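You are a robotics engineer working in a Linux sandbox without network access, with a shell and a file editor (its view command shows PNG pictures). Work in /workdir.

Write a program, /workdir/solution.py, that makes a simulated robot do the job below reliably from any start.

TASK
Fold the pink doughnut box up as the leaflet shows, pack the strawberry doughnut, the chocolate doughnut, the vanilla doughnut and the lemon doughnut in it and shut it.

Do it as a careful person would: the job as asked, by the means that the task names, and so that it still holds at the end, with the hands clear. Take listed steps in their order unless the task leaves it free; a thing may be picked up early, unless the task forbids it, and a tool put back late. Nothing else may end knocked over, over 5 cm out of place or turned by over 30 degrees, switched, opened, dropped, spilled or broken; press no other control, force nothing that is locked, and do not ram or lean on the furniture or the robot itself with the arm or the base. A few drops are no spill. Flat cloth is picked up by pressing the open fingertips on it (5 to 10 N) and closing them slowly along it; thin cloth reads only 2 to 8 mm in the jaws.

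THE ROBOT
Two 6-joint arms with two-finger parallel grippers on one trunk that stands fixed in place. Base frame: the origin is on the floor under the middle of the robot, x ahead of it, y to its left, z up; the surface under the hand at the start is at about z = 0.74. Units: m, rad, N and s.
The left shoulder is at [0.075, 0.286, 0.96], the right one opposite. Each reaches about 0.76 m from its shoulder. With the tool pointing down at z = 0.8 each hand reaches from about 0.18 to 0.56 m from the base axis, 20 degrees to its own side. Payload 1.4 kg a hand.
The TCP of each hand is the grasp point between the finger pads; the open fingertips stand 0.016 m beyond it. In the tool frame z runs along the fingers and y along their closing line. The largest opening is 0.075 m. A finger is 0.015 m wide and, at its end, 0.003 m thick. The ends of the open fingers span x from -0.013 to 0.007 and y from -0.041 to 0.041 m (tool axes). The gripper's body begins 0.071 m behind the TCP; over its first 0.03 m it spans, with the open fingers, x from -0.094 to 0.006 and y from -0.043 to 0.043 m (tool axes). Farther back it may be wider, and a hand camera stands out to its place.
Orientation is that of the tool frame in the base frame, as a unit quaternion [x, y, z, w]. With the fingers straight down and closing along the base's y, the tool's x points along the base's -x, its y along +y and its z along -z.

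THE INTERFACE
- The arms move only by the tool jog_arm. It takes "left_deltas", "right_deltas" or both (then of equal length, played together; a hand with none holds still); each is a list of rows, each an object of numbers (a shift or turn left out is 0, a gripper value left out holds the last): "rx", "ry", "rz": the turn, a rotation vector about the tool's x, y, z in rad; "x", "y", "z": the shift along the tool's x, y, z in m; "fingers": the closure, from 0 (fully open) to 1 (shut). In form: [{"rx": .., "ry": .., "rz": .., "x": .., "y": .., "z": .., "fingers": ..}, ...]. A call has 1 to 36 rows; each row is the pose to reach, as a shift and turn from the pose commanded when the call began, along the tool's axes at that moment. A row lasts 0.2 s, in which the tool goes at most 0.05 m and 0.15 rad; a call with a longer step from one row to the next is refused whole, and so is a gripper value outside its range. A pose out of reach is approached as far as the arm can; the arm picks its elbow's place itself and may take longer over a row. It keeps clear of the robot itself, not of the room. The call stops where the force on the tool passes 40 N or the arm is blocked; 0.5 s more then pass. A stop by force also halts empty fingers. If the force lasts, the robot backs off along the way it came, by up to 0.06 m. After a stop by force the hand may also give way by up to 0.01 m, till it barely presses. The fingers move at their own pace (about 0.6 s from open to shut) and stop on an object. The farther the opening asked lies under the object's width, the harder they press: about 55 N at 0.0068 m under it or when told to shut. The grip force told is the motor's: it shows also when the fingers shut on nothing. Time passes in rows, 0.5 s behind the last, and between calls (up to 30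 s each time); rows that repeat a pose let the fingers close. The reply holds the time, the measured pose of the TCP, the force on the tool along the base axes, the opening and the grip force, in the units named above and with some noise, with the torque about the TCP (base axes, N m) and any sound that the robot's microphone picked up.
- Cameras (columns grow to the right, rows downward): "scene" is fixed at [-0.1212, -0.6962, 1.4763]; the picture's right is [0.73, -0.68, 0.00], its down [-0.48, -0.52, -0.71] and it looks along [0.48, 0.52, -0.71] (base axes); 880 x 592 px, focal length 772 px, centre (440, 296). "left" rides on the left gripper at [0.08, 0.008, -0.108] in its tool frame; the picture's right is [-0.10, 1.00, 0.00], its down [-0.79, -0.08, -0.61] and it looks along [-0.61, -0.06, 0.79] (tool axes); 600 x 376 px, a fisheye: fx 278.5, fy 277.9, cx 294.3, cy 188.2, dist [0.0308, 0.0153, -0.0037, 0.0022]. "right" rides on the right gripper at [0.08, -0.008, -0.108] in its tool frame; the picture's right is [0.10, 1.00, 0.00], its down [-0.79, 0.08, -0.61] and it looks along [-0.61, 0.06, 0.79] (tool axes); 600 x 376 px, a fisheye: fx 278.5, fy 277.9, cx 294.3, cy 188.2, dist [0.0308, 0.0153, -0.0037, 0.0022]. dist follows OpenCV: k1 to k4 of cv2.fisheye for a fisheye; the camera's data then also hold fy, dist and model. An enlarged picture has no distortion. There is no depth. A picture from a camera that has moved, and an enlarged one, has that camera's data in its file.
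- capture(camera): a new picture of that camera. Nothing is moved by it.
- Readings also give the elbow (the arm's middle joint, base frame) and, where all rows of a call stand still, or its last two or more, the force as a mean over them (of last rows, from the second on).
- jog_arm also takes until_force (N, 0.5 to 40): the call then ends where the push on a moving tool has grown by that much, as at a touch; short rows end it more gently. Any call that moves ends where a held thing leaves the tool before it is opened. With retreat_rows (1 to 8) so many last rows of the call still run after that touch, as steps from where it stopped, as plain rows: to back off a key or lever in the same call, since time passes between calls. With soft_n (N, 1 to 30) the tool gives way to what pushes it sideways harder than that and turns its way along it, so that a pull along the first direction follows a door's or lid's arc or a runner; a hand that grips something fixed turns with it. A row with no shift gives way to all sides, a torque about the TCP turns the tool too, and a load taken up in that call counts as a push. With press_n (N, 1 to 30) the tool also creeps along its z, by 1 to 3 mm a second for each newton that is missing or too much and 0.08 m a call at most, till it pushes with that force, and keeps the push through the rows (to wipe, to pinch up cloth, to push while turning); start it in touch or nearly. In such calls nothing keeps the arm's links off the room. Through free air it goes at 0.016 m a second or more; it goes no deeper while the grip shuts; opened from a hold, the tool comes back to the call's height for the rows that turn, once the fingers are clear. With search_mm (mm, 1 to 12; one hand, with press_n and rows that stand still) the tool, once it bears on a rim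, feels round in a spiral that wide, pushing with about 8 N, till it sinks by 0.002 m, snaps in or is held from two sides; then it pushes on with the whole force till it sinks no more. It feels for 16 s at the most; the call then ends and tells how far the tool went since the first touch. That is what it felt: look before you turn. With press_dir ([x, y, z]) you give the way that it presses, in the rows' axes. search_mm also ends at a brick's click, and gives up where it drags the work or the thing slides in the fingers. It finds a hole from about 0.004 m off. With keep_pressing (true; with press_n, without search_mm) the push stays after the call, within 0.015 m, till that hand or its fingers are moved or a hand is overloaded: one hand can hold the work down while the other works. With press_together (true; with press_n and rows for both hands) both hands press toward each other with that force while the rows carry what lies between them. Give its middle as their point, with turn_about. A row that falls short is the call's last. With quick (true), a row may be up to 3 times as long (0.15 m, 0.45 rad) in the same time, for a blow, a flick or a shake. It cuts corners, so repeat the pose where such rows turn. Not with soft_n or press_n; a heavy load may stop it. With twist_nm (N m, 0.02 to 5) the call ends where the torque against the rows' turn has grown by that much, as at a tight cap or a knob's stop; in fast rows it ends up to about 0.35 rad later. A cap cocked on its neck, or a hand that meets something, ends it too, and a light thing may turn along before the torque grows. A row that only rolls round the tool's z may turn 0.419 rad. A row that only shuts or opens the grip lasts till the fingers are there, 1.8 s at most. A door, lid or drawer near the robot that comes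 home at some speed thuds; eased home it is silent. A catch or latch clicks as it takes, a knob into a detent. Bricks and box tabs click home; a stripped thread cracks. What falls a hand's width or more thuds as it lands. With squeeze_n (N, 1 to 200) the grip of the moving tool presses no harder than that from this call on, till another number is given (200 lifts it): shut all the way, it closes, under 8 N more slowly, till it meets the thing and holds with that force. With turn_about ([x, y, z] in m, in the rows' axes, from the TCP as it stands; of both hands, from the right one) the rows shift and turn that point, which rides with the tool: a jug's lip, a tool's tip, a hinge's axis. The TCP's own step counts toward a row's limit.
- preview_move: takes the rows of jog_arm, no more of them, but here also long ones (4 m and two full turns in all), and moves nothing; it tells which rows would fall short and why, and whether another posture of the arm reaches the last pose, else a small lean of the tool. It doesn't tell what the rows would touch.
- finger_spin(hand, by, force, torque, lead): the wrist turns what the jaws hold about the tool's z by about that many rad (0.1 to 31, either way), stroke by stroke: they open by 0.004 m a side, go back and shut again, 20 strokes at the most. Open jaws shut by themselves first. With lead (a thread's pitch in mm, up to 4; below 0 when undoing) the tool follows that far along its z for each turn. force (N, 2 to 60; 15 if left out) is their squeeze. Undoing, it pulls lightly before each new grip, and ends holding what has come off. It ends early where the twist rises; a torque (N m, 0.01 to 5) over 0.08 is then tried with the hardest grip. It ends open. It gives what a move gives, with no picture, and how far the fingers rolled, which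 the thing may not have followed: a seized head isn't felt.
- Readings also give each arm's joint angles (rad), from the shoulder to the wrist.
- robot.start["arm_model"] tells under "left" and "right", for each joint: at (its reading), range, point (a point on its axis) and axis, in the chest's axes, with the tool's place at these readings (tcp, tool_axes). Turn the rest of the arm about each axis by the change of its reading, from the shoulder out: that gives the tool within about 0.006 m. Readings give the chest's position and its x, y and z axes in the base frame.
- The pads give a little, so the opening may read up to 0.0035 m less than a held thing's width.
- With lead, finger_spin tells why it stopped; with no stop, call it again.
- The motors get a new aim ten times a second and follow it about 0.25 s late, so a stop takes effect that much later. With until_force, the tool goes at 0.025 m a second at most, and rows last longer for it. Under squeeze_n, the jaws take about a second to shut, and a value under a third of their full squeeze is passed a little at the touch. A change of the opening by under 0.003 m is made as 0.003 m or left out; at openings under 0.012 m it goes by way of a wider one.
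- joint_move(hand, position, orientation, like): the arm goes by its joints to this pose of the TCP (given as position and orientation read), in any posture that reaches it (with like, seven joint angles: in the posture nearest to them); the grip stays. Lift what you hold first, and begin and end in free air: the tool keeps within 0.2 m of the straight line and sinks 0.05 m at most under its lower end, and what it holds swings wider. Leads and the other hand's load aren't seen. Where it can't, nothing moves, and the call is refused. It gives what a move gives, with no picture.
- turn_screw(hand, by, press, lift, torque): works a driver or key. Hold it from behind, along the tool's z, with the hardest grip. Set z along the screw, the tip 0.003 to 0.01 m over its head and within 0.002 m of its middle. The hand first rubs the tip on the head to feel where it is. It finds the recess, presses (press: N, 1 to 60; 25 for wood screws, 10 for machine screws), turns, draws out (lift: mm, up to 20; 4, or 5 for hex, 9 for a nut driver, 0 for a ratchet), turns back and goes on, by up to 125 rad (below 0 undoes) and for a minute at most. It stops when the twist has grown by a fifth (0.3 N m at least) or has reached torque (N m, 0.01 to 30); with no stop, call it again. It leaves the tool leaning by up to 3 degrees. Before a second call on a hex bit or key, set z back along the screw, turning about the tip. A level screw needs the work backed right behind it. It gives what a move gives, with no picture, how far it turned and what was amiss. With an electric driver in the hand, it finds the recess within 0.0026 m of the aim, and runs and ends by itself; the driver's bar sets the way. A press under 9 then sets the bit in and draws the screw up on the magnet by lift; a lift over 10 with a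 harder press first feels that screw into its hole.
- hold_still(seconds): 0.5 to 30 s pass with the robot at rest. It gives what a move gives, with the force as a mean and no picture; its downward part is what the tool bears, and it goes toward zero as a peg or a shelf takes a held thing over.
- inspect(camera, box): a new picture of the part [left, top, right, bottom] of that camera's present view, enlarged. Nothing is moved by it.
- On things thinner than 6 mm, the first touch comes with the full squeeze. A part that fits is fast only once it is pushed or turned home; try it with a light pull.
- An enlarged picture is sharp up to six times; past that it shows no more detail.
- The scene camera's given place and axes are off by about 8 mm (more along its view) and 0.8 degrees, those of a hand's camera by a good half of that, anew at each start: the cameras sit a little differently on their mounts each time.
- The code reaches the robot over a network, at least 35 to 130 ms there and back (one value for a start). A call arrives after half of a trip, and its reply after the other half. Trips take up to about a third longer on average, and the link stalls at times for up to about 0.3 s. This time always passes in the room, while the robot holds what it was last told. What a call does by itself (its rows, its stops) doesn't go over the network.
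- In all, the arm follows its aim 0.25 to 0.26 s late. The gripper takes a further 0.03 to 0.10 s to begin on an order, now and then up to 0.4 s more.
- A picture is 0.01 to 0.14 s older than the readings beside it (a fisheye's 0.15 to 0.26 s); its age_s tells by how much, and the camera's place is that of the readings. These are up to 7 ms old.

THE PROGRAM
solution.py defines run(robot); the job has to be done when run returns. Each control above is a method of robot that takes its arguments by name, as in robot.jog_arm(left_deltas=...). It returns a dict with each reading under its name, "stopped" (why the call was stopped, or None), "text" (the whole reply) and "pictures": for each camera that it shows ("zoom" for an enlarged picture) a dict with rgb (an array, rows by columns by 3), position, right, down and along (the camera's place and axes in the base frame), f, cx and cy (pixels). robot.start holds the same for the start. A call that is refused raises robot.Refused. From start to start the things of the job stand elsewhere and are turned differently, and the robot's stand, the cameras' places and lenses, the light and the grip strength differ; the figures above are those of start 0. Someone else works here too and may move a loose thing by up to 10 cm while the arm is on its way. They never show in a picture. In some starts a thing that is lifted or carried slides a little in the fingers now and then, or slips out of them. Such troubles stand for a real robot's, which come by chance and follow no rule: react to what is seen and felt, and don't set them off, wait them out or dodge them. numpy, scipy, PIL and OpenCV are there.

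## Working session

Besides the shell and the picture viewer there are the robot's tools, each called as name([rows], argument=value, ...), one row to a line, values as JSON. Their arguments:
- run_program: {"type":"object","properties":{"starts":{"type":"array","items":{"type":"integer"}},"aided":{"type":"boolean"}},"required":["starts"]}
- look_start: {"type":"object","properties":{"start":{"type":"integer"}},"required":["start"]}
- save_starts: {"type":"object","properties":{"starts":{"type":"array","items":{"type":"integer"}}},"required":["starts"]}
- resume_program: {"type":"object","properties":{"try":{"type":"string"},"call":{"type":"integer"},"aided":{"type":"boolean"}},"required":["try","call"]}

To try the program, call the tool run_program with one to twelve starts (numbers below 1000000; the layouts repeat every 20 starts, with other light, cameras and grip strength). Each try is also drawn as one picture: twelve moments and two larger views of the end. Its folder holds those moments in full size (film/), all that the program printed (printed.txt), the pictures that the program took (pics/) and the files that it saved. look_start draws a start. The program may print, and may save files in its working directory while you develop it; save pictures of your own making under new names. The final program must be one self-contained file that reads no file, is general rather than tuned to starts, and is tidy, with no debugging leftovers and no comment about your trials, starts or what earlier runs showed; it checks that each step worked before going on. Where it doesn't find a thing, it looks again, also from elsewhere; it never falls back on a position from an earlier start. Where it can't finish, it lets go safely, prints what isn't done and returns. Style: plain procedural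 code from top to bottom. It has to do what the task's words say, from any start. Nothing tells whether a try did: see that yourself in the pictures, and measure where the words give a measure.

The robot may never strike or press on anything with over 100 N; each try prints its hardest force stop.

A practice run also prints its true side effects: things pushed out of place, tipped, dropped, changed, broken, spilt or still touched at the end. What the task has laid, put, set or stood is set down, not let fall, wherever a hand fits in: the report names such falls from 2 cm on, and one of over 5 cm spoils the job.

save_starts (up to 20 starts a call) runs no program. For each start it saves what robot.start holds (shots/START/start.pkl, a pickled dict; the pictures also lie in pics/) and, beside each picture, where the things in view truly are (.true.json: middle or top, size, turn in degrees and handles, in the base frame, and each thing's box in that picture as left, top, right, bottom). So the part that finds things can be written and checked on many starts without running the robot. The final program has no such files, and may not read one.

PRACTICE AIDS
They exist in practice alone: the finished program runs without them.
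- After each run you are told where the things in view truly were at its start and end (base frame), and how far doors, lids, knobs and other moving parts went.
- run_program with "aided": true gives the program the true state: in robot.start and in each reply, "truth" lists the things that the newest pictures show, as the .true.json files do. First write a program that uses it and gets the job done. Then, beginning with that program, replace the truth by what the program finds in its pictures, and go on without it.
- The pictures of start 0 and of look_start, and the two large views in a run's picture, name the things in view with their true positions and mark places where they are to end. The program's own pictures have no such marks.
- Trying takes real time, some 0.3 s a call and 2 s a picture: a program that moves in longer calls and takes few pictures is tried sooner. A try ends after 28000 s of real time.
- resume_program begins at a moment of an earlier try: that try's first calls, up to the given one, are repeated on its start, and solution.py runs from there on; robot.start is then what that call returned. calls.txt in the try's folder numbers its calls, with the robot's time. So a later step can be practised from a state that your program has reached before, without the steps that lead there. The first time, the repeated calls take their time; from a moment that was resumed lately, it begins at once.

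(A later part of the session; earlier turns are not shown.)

```bash
cd /workdir; ls -R runs/002_start0 | head -70; head -c 1800 runs/002_start0/printed.txt
```

```text
runs/002_start0:
calls.txt
film
film.png
pics
printed.txt
solution.py
z0.png
z1.png
z10.png
z11.png
z12.png
z13.png
z14.png
z2.png
z3.png
z4.png
z5.png
z6.png
z7.png
z8.png
z9.png

runs/002_start0/film:
00_0s.png
01_0s.png
02_0s.png
03_0s.png
04_0s.png
05_0s.png
06_2s.png
07_2s.png
08_2s.png
09_2s.png
10_2s.png
11_2s.png

runs/002_start0/pics:
000_left.json
000_left.png
000_right.json
000_right.png
000_scene.json
000_scene.png
001_zoom.json
001_zoom.png
002_zoom.json
002_zoom.png
003_zoom.json
003_zoom.png
004_zoom.json
004_zoom.png
005_zoom.json
005_zoom.png
006_zoom.json
006_zoom.png
007_zoom.json
007_zoom.png
008_zoom.json
008_zoom.png
009_zoom.json
009_zoom.png
010_zoom.json
010_zoom.png
011_zoom.json
011_zoom.png
012_zoom.json
012_zoom.png
013_zoom.json
013_zoom.png
['Refused', 'start']
(592, 880, 3) 1523.3
(592, 880, 3) 5077.8
(592, 880, 3) 5376.5
(592, 880, 3) 5376.5
(592, 880, 3) 5077.8
(592, 880, 3) 5077.8
(592, 880, 3) 5376.5
(592, 880, 3) 5077.8
(592, 880, 3) 5077.8
(592, 880, 3) 5077.8
(592, 880, 3) 5376.5
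(592, 880, 3) 1904.2
(592, 880, 3) 2077.3
(592, 880, 3) 3515.4
(592, 880, 3) 12351.5
16.00 times; it has an f, cx and cy of its own
dict_keys(['stopped', 'text', '16.00 times; it has an f, cx and cy of its own', 'truth', 'pictures'])
{'name': 'pink doughnut box', 'centre': [0.413, -0.238, 0.741], 'size': [0.183, 0.193, 0.003], 'yaw': -176.0, 'tilt': 0, 'foot_top_z': [0.74, 0.743]}
{'name': 'strawberry doughnut', 'centre': [0.336, 0.124, 0.755], 'size': [0.052, 0.052, 0.022], 'yaw': -171.0, 'tilt': 2, 'foot_top_z': [0.742, 0.767]}
{'name': 'pink doughnut box inside', 'top': [0.413, -0.24, 0.743], 'size': [0.156, 0.156], 'yaw': -176.0}
{'name': 'chocolate doughnut', 'centre': [0.35, 0.04, 0.755], 'size': [0.054, 0.05, 0.022], 'yaw': -101.0, 'tilt': 2, 'foot_top_z': [0.743, 0.766]}
{'name': 'vanilla doughnut', 'centre': [0.421, 0.138, 0.754], 'size': [0.055, 0.05, 0.021], 'yaw': -31.0, 'tilt': 1, 'foot_top_z': [0.743, 0.766]}
{'name': 'lemon doughnut', 'centre': [0.434, 0.054, 0.755], 'size': [0.052, 0.052, 0.022], 'yaw': 39.0, 'tilt': 2, 'foot_top_z': [0.742, 0.767]}
{'name': 'pink doughnut box right front ear', 'centre': [0.289, -0.124, 0.741], 'handles': [[0.291, -0.101, 0.741]], 'moves': 'turns', 'axis': [1.0, 0.07, 0.0], 'pivot': [0.29, -0.154, 0.741], 'now': -0.0, 'shut_open': [90.0, 0.0]}
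{'name': 'pink doughnut box right side', 'centre': [0.298, -0.247, 0.741], 'moves': 'turns', 'axis': [-0.07, 1.0, 0.0], 'pivot': [0.322, -0.245, 0.741], 'now': 0.0, 'shut_open': [90.0, 0.0]}
{'name': 'pink doughnut box front wall', 'c
```

```bash
cd /workdir; python3 -c "
import cv2, numpy as np
g=lambda i: cv2.imread(f'runs/002_start0/z{i}.png')
cv2.imwrite('pics/a.png',np.vstack([np.hstack([g(1),g(2)]),np.hstack([g(3),g(4)])]))
cv2.imwrite('pics/b.png',np.vstack([np.hstack([g(5),g(6)]),np.hstack([g(7),g(8)])]))
cv2.imwrite('pics/c.png',np.vstack([np.hstack([g(9),g(10)]),np.hstack([g(11),g(12)])]))
"
```

```text
(no output)
```

View /workdir/pics/a.png

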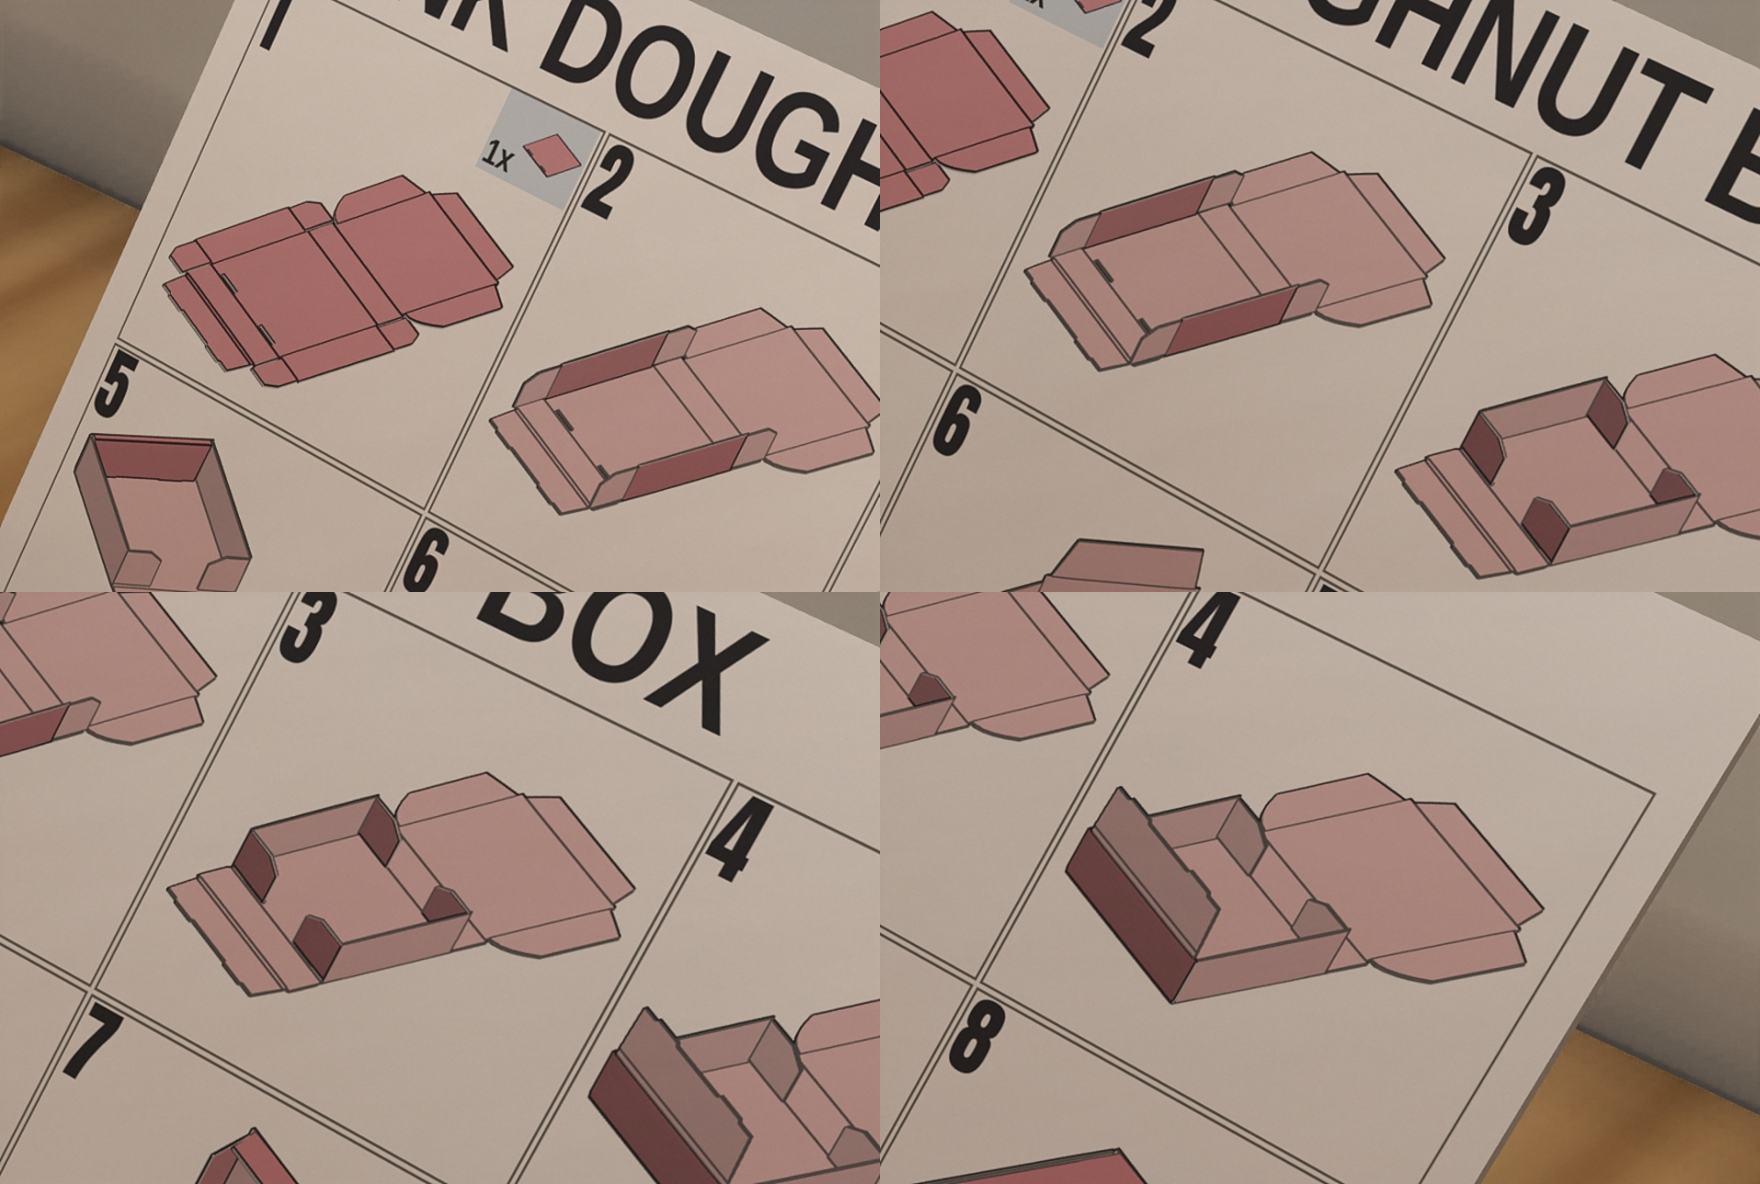

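View /workdir/pics/b.png

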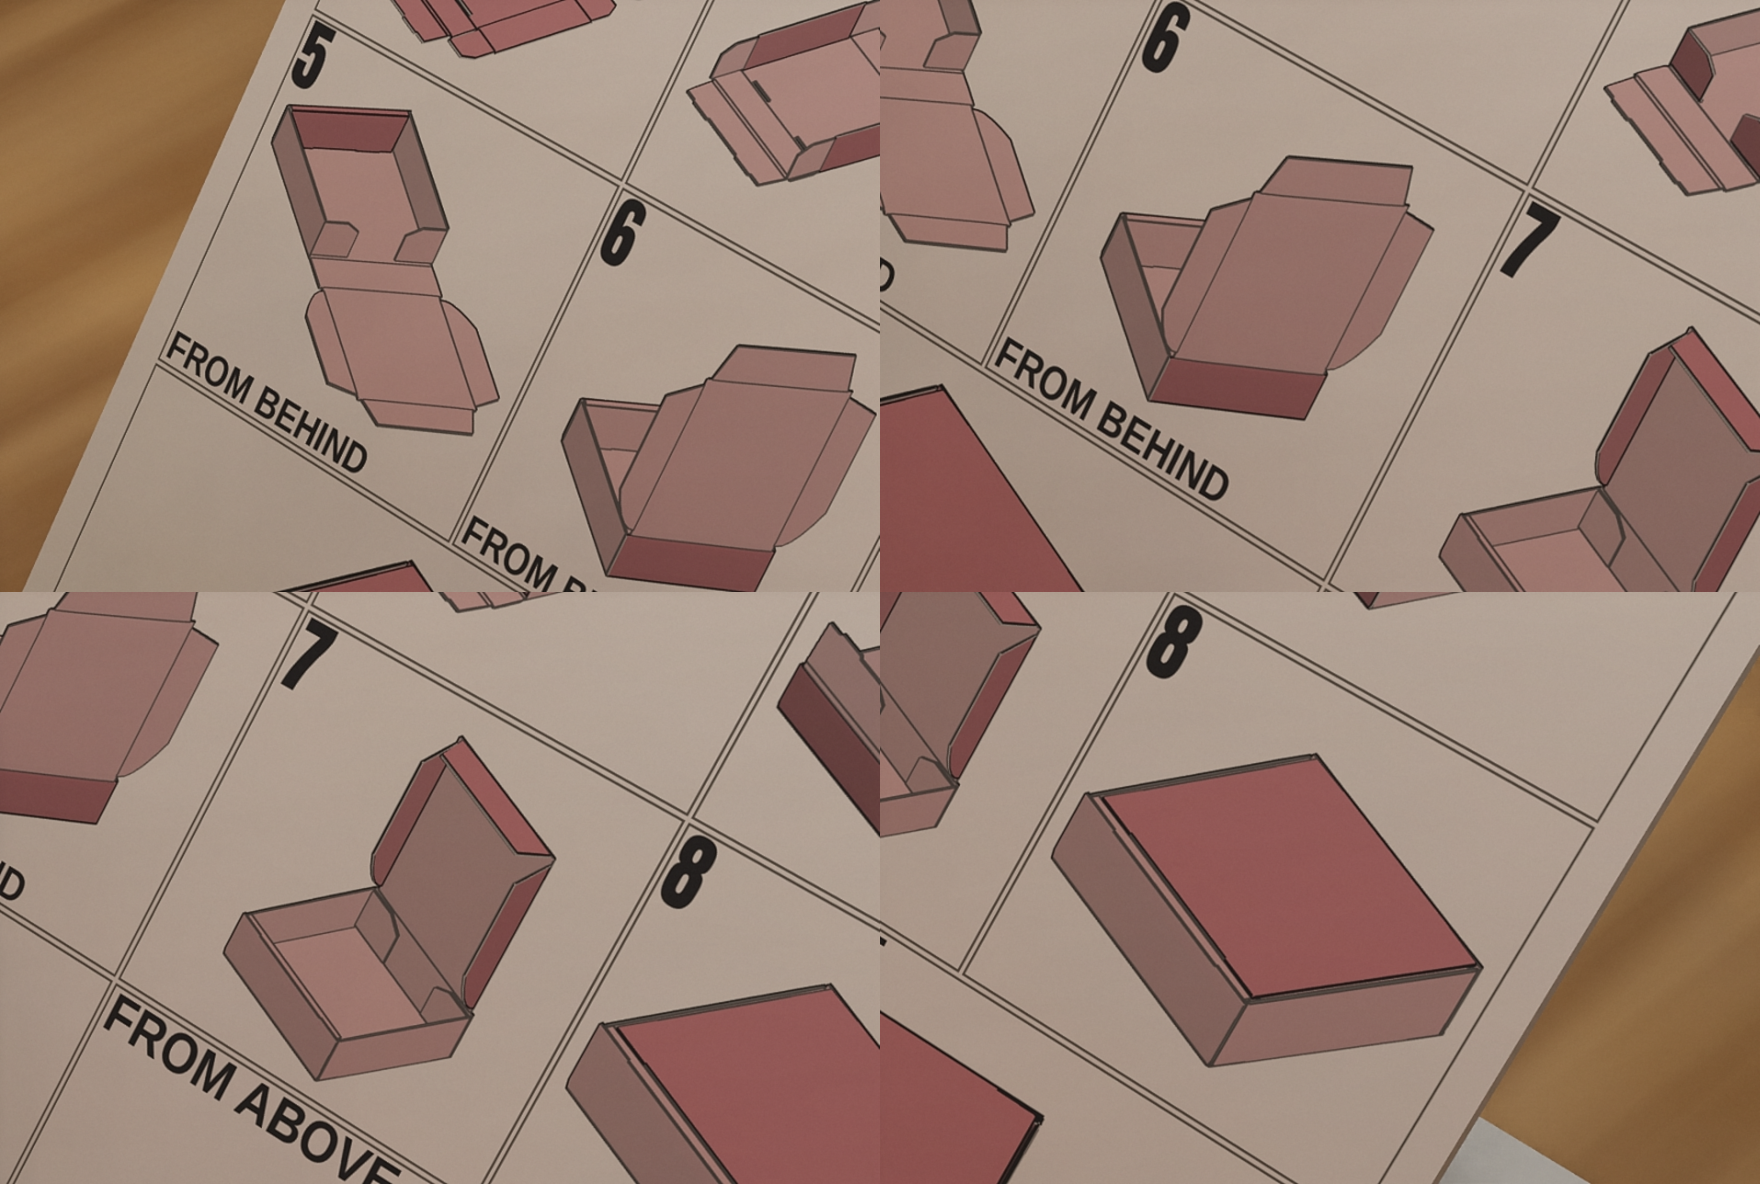

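View /workdir/pics/c.png

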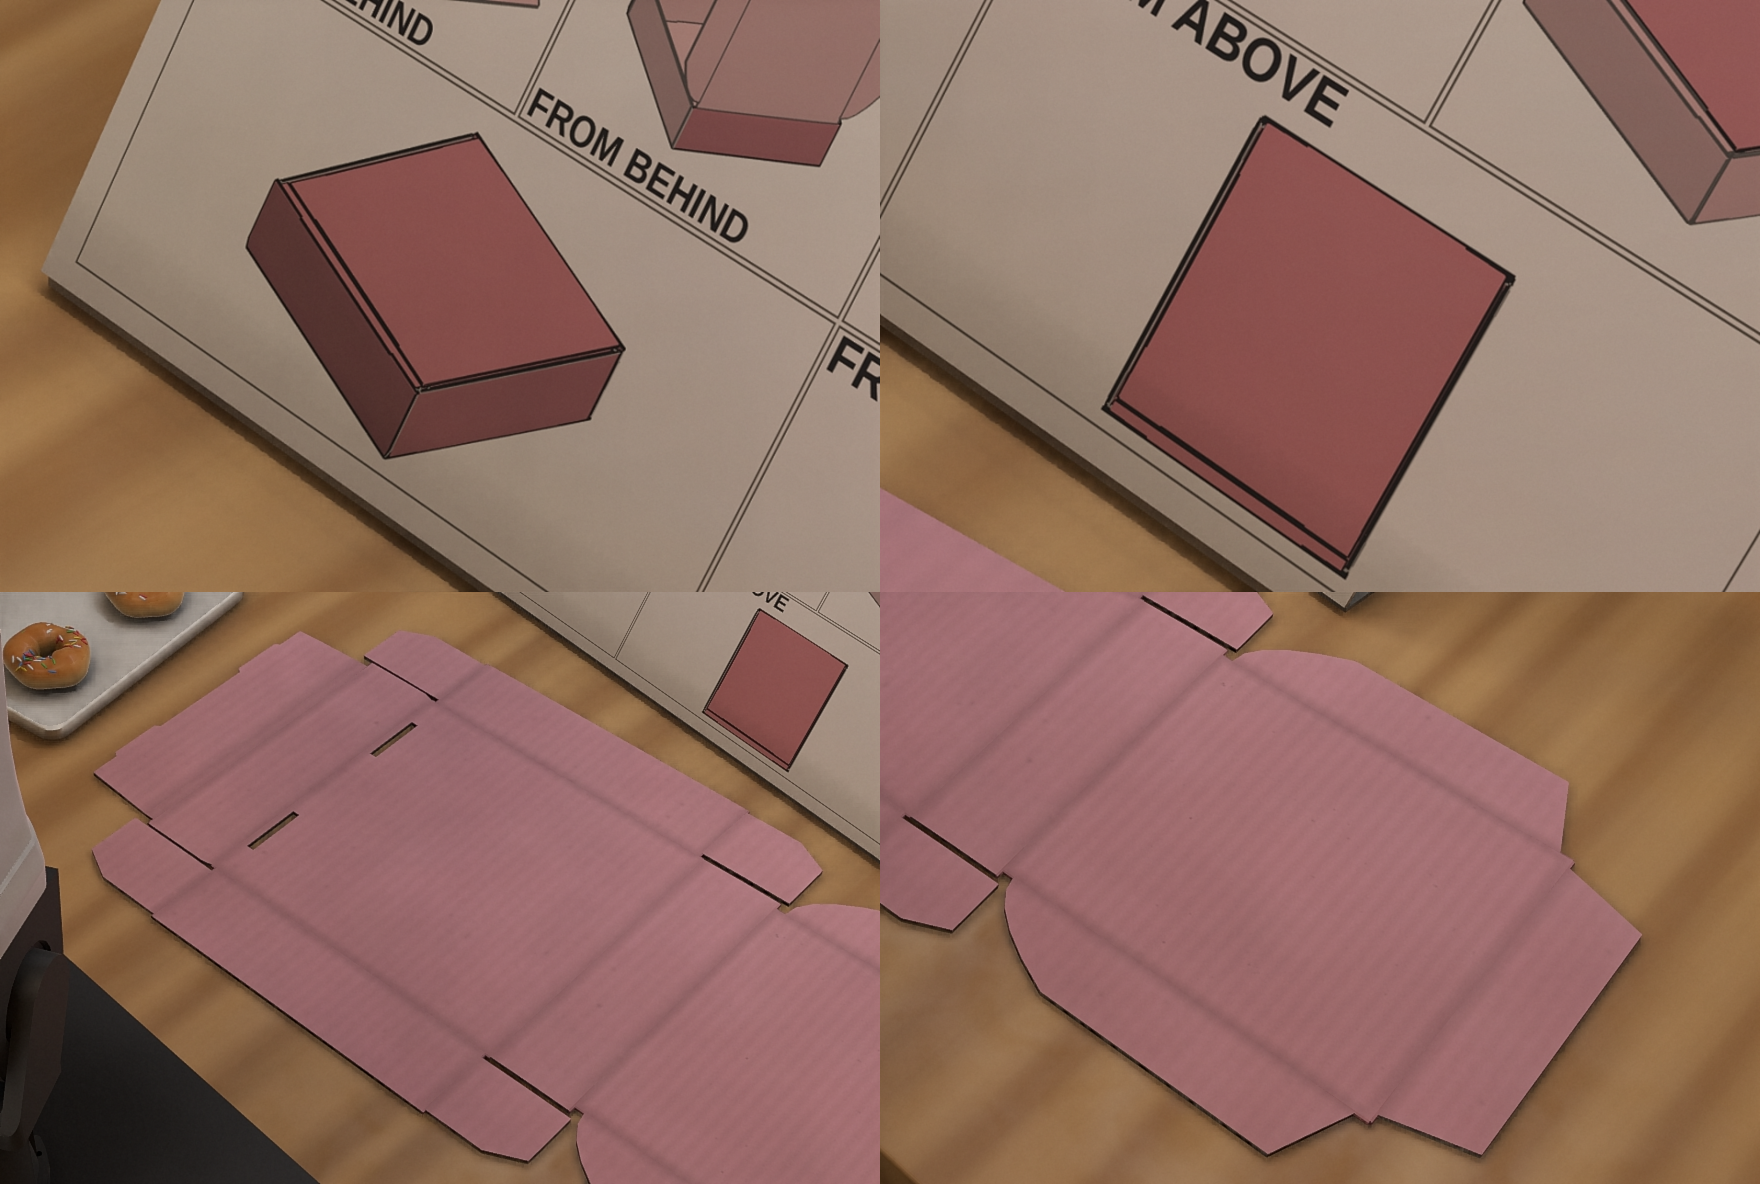

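```bash
cd /workdir; which gcc g++ cc clang; pip list 2>/dev/null | head -40; cat > solution.py <<'E'
import numpy as np, cv2, time
from scipy.spatial.transform import Rotation as Rot
def run(robot):
    def show(r):
        print(r['text']); print(list(r.keys()), list(r.get('pictures',{}).keys())); print('---')
    r=robot.jog_arm(right_deltas=[{'z':0.02},{'z':0.04},{'z':0.06}]); show(r)
    r=robot.jog_arm(right_deltas=[{'z':0.0}]); show(r)
    r=robot.hold_still(seconds=1); show(r)
    r=robot.preview_move(right_deltas=[{'x':-0.5}]); show(r)
    r=robot.preview_move(right_deltas=[{'ry':1.5}]); show(r)
    r=robot.capture(camera='right'); show(r)
    r=robot.inspect(camera='right',box=[150,50,450,238]); show(r)
    print({k:v for k,v in r['pictures']['zoom'].items() if k!='rgb'})
    def zoom(name,P,half):
        c=robot.start['pictures']['scene']
        d=np.array(P)-c['position']; z=d@c['along']
        u=c['cx']+c['f']*(d@c['right'])/z; v=c['cy']+c['f']*(d@c['down'])/z
        h=c['f']*half/z
        r=robot.inspect(camera='scene',box=[int(u-1.486*h),int(v-h),int(u+1.486*h),int(v+h)])
    # gripper seen from the scene camera from several sides
    c=robot.start['pictures']['scene']
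    for k,(yaw,f) in enumerate([(0,0),(45,0),(90,0),(135,0),(135,1),(45,1),(-45,1)]):
        R=Rot.from_euler('z',yaw,degrees=True)*Rot.from_quat([0,1,0,0])
        P=[0.42,-0.45,0.85]
        try:
            r=robot.joint_move(hand='right',position=P,orientation=R.as_quat().tolist()); show(r)
        except robot.Refused as e: print('refused',e); continue
        r=robot.jog_arm(right_deltas=[{'fingers':f}]*3)
        zoom('g',np.array(P)+[0,0,0.06],0.10)
E
```

```text
which: no gcc in (/usr/local/sbin:/usr/local/bin:/usr/sbin:/usr/bin:/sbin:/bin)
which: no g++ in (/usr/local/sbin:/usr/local/bin:/usr/sbin:/usr/bin:/sbin:/bin)
which: no cc in (/usr/local/sbin:/usr/local/bin:/usr/sbin:/usr/bin:/sbin:/bin)
which: no clang in (/usr/local/sbin:/usr/local/bin:/usr/sbin:/usr/bin:/sbin:/bin)
```

run_program(starts=[0])

```text
start 0: the program ran to its end; ended at 17 s after 24 calls; force stops 0; side effects: none; picture: runs/003_start0/film.png
truly, at the start (base frame, m): pink doughnut box middle [0.413, -0.238, 0.741], turned -176.0 degrees; strawberry doughnut middle [0.336, 0.124, 0.755], turned -171.0 degrees; pink doughnut box inside top [0.413, -0.24, 0.743], turned -176.0 degrees; chocolate doughnut middle [0.35, 0.04, 0.755], turned -101.0 degrees; vanilla doughnut middle [0.421, 0.138, 0.754], turned -31.0 degrees; lemon doughnut middle [0.434, 0.054, 0.755], turned 39.0 degrees; pink doughnut box right front ear middle [0.289, -0.124, 0.741], turned to -0.0 degrees (shut 90.0, open 0.0); pink doughnut box right side middle [0.298, -0.247, 0.741], turned to 0.0 degrees (shut 90.0, open 0.0); pink doughnut box front wall middle [0.404, -0.118, 0.741], turned to -0.0 degrees (shut 90.0, open 0.0); pink doughnut box wall top middle [0.402, -0.09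, 0.741], turned to 0.0 degrees (shut 90.0, open 0.0); doughnut tray middle [0.385, 0.089, 0.745], turned -81.0 degrees; pink doughnut box inner wall middle [0.4, -0.064, 0.741], turned to 0.0 degrees (shut 90.0, open 0.0); pink doughnut box left front ear middle [0.519, -0.108, 0.741], turned to -0.0 degrees (shut 90.0, open 0.0); pink doughnut box right back ear middle [0.307, -0.366, 0.741], turned to 0.0 degrees (shut 90.0, open 0.0); pink doughnut box left side middle [0.528, -0.23, 0.741], turned to 0.0 degrees (shut 90.0, open 0.0); pink doughnut box back wall middle [0.422, -0.359, 0.741], turned to 0.0 degrees (shut 90.0, open 0.0)
truly, at the end (base frame, m): pink doughnut box middle [0.413, -0.238, 0.741], turned -176.0 degrees; strawberry doughnut middle [0.336, 0.124, 0.755], turned -171.0 degrees; pink doughnut box inside top [0.413, -0.24, 0.743], turned -176.0 degrees; chocolate doughnut middle [0.35, 0.04, 0.755], turned -101.0 degrees; vanilla doughnut middle [0.421, 0.138, 0.754], turned -31.0 degrees; lemon doughnut middle [0.434, 0.054, 0.755], turned 39.0 degrees; pink doughnut box lid middle [0.43, -0.474, 0.741], turned to 0.0 degrees (shut 90.0, open 0.0); pink doughnut box back wall middle [0.422, -0.359, 0.741], turned to 0.0 degrees (shut 90.0, open 0.0); pink doughnut box right lid wing middle [0.325, -0.485, 0.741], turned to 0.0 degrees (shut 90.0, open 0.0); pink doughnut box left lid wing middle [0.536, -0.469, 0.741], turned to 0.0 degrees (shut 90.0, open 0.0); pink doughnut box lid flap middle [0.438, -0.585, 0.741], turned to -0.0 degrees (shut 90.0, open 0.0); pink doughnut box right back ear middle [0.307, -0.366, 0.741], turned to 0.0 degrees (shut 90.0, open 0.0); pink doughnut box left back ear middle [0.537, -0.35, 0.741],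 turned to 0.0 degrees (shut 90.0, open 0.0); pink doughnut box right side middle [0.298, -0.247, 0.741], turned to 0.0 degrees (shut 90.0, open 0.0); pink doughnut box left side middle [0.528, -0.23, 0.741], turned to 0.0 degrees (shut 90.0, open 0.0); doughnut tray middle [0.385, 0.089, 0.745], turned -81.0 degrees
truly, parts that move: pink doughnut box right front ear turns from 90 (shut) to 0 (open) degrees: -0 at the start, -0 to -0 on the way, -0 at the end; pink doughnut box right side turns from 90 (shut) to 0 (open) degrees: 0 at the start, 0 to 0 on the way, 0 at the end; pink doughnut box front wall turns from 90 (shut) to 0 (open) degrees: -0 at the start, -0 to -0 on the way, -0 at the end; pink doughnut box wall top turns from 90 (shut) to 0 (open) degrees: 0 at the start, 0 to 0 on the way, 0 at the end; pink doughnut box inner wall turns from 90 (shut) to 0 (open) degrees: 0 at the start, 0 to 0 on the way, 0 at the end; pink doughnut box left front ear turns from 90 (shut) to 0 (open) degrees: -0 at the start, -0 to -0 on the way, -0 at the end; pink doughnut box right back ear turns from 90 (shut) to 0 (open) degrees: 0 at the start, 0 to 0 on the way, 0 at the end; pink doughnut box left side turns from 90 (shut) to 0 (open) degrees: 0 at the start, 0 to 0 on the way, 0 at the end
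ation', 'right_wrist_force', 'right_torque', 'right_grip_width', 'right_gripper_force', 'right_joint angles', 'right_elbow', 'chest position', 'chest axes', 'pictures'] []
---
refused it found no way there; nothing moved
refused it found no way there; nothing moved
time: 12.6
left_position: [0.2626, 0.0666, 1.0118]
left_orientation: [0.005, 1.0, -0.008, -0.002]
left_wrist_force: [0.1, -0.4, 0.5]
left_torque: [0.02, 0.0, -0.01]
left_grip_width: 0.075
left_gripper_force: 0.1
left_joint angles: [0.752, 0.262, 0.0, 1.403, 1.468, 1.557, 0.742]
left_elbow: [0.124, 0.24, 1.2151]
right_position: [0.4235, -0.4541, 0.8534]
right_orientation: [-0.426, 0.905, -0.01, 0.008]
right_wrist_force: [-4.8, 1.3, -0.8]
right_torque: [-0.02, -0.05, -0.03]
right_grip_width: 0.075
right_gripper_force: 0.1
right_joint angles: [-0.297, 0.588, 0.0, 1.571, 0.958, 1.576, -1.175]
right_elbow: [0.2191, -0.3479, 1.18]
chest position: [-0.0001, 0.0, 0.9602]
chest axes: [[1.0, 0.0, 0.0], [0.0, 1.0, 0.0], [0.0, 0.0, 1.0]]
['stopped', 'text', 'time', 'left_position', 'left_orientation', 'left_wrist_force', 'left_torque', 'left_grip_width', 'left_gripper_force', 'left_joint angles', 'left_elbow', 'right_position', 'right_orientation', 'right_wrist_force', 'right_torque', 'right_grip_width', 'right_gripper_force', 'right_joint angles', 'right_elbow', 'chest position', 'chest axes', 'pictures'] []
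---
time: 15.6
left_position: [0.2625, 0.0666, 1.0118]
left_orientation: [0.005, 1.0, -0.008, -0.002]
left_wrist_force: [-1.0, 0.1, -0.8]
left_torque: [0.0, 0.03, -0.01]
left_grip_width: 0.075
left_gripper_force: 0.0
left_joint angles: [0.752, 0.262, 0.0, 1.403, 1.468, 1.557, 0.742]
left_elbow: [0.124, 0.24, 1.2151]
right_position: [0.4176, -0.4534, 0.8536]
right_orientation: [0.334, 0.943, -0.004, 0.009]
right_wrist_force: [-4.4, 1.2, -0.4]
right_torque: [-0.06, -0.04, 0.02]
right_grip_width: 0.0
right_gripper_force: 38.4
right_joint angles: [-0.431, 0.675, 0.0, 1.422, 1.025, 1.578, 0.25]
right_elbow: [0.228, -0.377, 1.166]
chest position: [-0.0001, 0.0, 0.9602]
chest axes: [[1.0, 0.0, 0.0], [0.0, 1.0, 0.0], [0.0, 0.0, 1.0]]
['stopped', 'text', 'time', 'left_position', 'left_orientation', 'left_wrist_force', 'left_torque', 'left_grip_width', 'left_gripper_force', 'left_joint angles', 'left_elbow', 'right_position', 'right_orientation', 'right_wrist_force', 'right_torque', 'right_grip_width', 'right_gripper_force', 'right_joint angles', 'right_elbow', 'chest position', 'chest axes', 'pictures'] []
---
```

```bash
cd /workdir; grep -v -E '^(left_|chest)' runs/003_start0/printed.txt | cut -c1-260 | head -75; cat runs/003_start0/calls.txt | cut -c1-150; ls runs/003_start0/pics/*.png
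```

```text
time: 1.2
right_position: [0.2936, -0.1488, 0.9566]
right_orientation: [-0.002, 1.0, 0.0, -0.011]
right_wrist_force: [1.1, 1.1, 1.0]
right_torque: [-0.01, 0.05, 0.01]
right_grip_width: 0.075
right_gripper_force: 0.1
right_joint angles: [0.494, 0.188, 0.0, 1.714, 1.257, 1.56, 0.489]
right_elbow: [0.121, -0.267, 1.219]
right joints allow a turn about the tool's z of: [1.571, -2.618]
['stopped', 'text', 'time', 'left_position', 'left_orientation', 'left_wrist_force', 'left_torque', 'left_grip_width', 'left_gripper_force', 'left_joint angles', 'left_elbow', 'right_position', 'right_orientation', 'right_wrist_force', 'right_torque', 'right_g
---
time: 2.0
right_position: [0.2983, -0.1463, 0.9553]
right_orientation: [-0.003, 1.0, 0.005, -0.001]
right_wrist_force: [1.7, 0.5, 1.3]
right_mean force: [1.62, 1.02, 1.63]
right_torque: [-0.03, 0.02, 0.0]
right_grip_width: 0.075
right_gripper_force: 0.0
right_joint angles: [0.494, 0.188, 0.0, 1.716, 1.232, 1.56, 0.489]
right_elbow: [0.121, -0.267, 1.219]
right joints allow a turn about the tool's z of: [1.571, -2.618]
['stopped', 'text', 'time', 'left_position', 'left_orientation', 'left_wrist_force', 'left_mean force', 'left_torque', 'left_grip_width', 'left_gripper_force', 'left_joint angles', 'left_elbow', 'right_position', 'right_orientation', 'right_wrist_force', 'righ
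---
time: 3.6
right_position: [0.2982, -0.1463, 0.9552]
right_orientation: [-0.003, 1.0, 0.005, -0.001]
right_wrist_force: [1.5, 0.8, 0.6]
right_mean force: [1.83, 0.63, 1.63]
right_torque: [-0.02, 0.07, -0.04]
right_grip_width: 0.075
right_gripper_force: 0.0
right_joint angles: [0.494, 0.188, 0.0, 1.717, 1.232, 1.56, 0.489]
right_elbow: [0.121, -0.267, 1.219]
['stopped', 'text', 'time', 'left_position', 'left_orientation', 'left_wrist_force', 'left_mean force', 'left_torque', 'left_grip_width', 'left_gripper_force', 'left_joint angles', 'left_elbow', 'right_position', 'right_orientation', 'right_wrist_force', 'righ
---
right hand would fall short: row 1 (row 1: joint 4 at its end (1 is at the shoulder); short by 0.347 m and 0.0 rad; no clear posture reaches the last pose from here)
['stopped', 'text', 'right hand would fall short', 'pictures'] []
---
right hand would fall short: row 1 (row 1: joint 4 at its end (1 is at the shoulder); short by 0.001 m and 1.134 rad; no clear posture reaches the last pose from here)
['stopped', 'text', 'right hand would fall short', 'pictures'] []
---
taken
['stopped', 'text', 'taken', 'pictures'] ['right']
---
1.67 times; it has an f, cx and cy of its own
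['stopped', 'text', '1.67 times; it has an f, cx and cy of its own', 'pictures'] ['zoom']
---
{'position': array([ 0.2186, -0.1544,  1.0635]), 'right': array([-0.1037,  0.9945,  0.0111]), 'down': array([0.7879, 0.0753, 0.6112]), 'along': array([ 0.607 ,  0.0721, -0.7914]), 'f': 466.3, 'cx': 286.1, 'cy': 392.8, 'age_s': 0.236}
time: 5.2
right_position: [0.4107, -0.4482, 0.8523]
right_orientation: [0.032, 0.999, 0.0, -0.009]
right_wrist_force: [-5.0, 0.6, -0.1]
right_torque: [0.04, 0.03, -0.06]
right_grip_width: 0.075
right_gripper_force: 0.0
right_joint angles: [-0.363, 0.679, 0.0, 1.429, 1.051, 1.576, -0.3]
right_elbow: [0.2331, -0.3661, 1.1658]
['stopped', 'text', 'time', 'left_position', 'left_orientation', 'left_wrist_force', 'left_torque', 'left_grip_width', 'left_gripper_force', 'left_joint angles', 'left_elbow', 'right_position', 'right_orientation', 'right_wrist_force', 'right_torque', 'right_g
---
time: 7.6
right_position: [0.412, -0.4487, 0.8425]
right_orientation: [-0.336, 0.942, 0.01, -0.018]
right_wrist_force: [4.1, -1.4, -0.6]
right_torque: [0.0, 0.03, -0.02]
right_grip_width: 0.075
right_gripper_force: 0.0
right_joint angles: [-0.302, 0.644, 0.0, 1.529, 1.009, 1.574, -0.988]
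right_elbow: [0.231, -0.353, 1.1711]
['stopped', 'text', 'time', 'left_position', 'left_orientation', 'left_wrist_force', 'left_torque', 'left_grip_width', 'left_gripper_force', 'left_joint angles', 'left_elbow', 'right_position', 'right_orientation', 'right_wrist_force', 'right_torque', 'right_g
---
time: 9.9
right_position: [0.4116, -0.4525, 0.8443]
right_orientation: [-0.67, 0.742, 0.013, -0.01]
1 1.2 s jog_arm
2 2.0 s jog_arm
3 3.6 s hold_still
4 3.6 s preview_move
5 3.7 s preview_move
6 3.8 s capture
7 3.9 s inspect
8 5.2 s joint_move
9 6.4 s jog_arm
10 6.5 s inspect
11 7.6 s joint_move
12 8.8 s jog_arm
13 8.8 s inspect
14 9.9 s joint_move
15 11.1 s jog_arm
16 11.2 s inspect
17 12.6 s joint_move
18 14.2 s jog_arm
19 14.3 s inspect
20 15.6 s joint_move
21 16.8 s jog_arm
22 16.9 s inspect
runs/003_start0/pics/000_left.png
runs/003_start0/pics/000_right.png
runs/003_start0/pics/000_scene.png
runs/003_start0/pics/006_right.png
runs/003_start0/pics/007_zoom.png
runs/003_start0/pics/011_zoom.png
runs/003_start0/pics/014_zoom.png
runs/003_start0/pics/018_zoom.png
runs/003_start0/pics/023_zoom.png
runs/003_start0/pics/027_zoom.png
```

```bash
cd /workdir; python3 -c "
import cv2, numpy as np
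g=lambda i: (255*(cv2.imread(f'runs/003_start0/pics/{i:03d}_zoom.png')/255.)**0.6).astype(np.uint8)
cv2.imwrite('pics/a.png',np.vstack([np.hstack([g(11),g(14)]),np.hstack([g(18),g(23)]),np.hstack([g(27),g(7)])]))
"
```

```text
Traceback (most recent call last):
  File "<string>", line 4, in <module>
    cv2.imwrite('pics/a.png',np.vstack([np.hstack([g(11),g(14)]),np.hstack([g(18),g(23)]),np.hstack([g(27),g(7)])]))
                                                                                          ~~~~~~~~~^^^^^^^^^^^^^^
ValueError: all the input array dimensions except for the concatenation axis must match exactly, but along dimension 0, the array at index 0 has size 592 and the array at index 1 has size 600
```

View /workdir/pics/a.png

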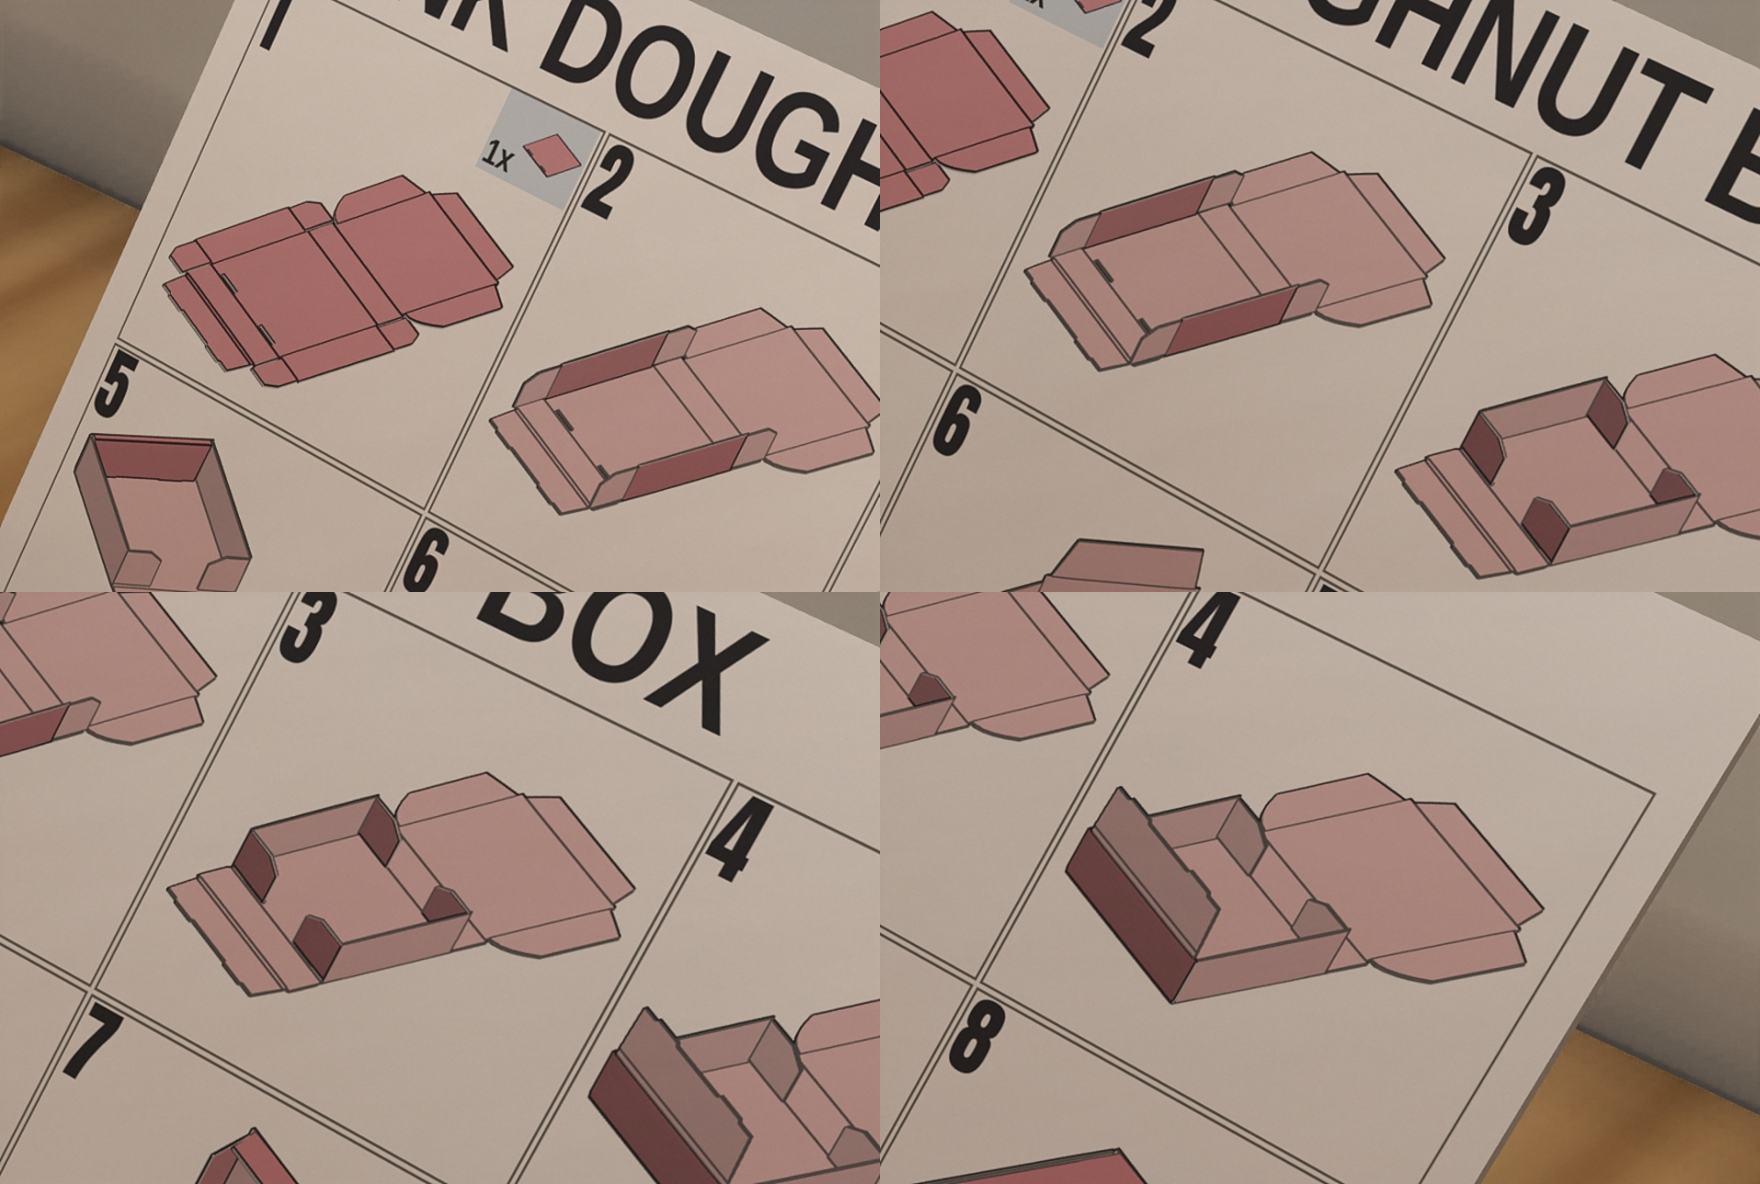

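```bash
cd /workdir; mkdir -p dev; cat > dev/mont.py <<'E'
#!/usr/bin/env python3
"""mont.py out.png cols width files... : labelled montage (gamma via env G)"""
import sys, os, cv2, numpy as np
def mont(out, cols, w, ims, names=None, g=0.75):
    tiles=[]
    for i,im in enumerate(ims):
        h=int(im.shape[0]*w/im.shape[1]); im=cv2.resize(im,(w,h),interpolation=cv2.INTER_AREA if w<im.shape[1] else cv2.INTER_CUBIC)
        im=(255*(im/255.)**g).astype(np.uint8)
        if names: cv2.putText(im,names[i],(4,14),0,0.45,(0,255,255),1,cv2.LINE_AA)
        tiles.append(im)
    rows=[]
    for r in range(0,len(tiles),cols):
        t=tiles[r:r+cols]; H=max(x.shape[0] for x in t)
        t=[np.pad(x,((0,H-x.shape[0]),(0,0),(0,0))) for x in t]+[np.zeros((H,w,3),np.uint8)]*(cols-len(t))
        rows.append(np.hstack(t))
    cv2.imwrite(out,np.vstack(rows))
if __name__=='__main__':
    fs=sys.argv[4:]
    mont(sys.argv[1],int(sys.argv[2]),int(sys.argv[3]),[cv2.imread(f) for f in fs],[os.path.basename(f)[:-4] for f in fs],float(os.environ.get('G',0.75)))
E
G=0.6 python3 dev/mont.py pics/a.png 2 800 runs/003_start0/pics/{011,014,018,023,027,007}_zoom.png
```

```text
(no output)
```

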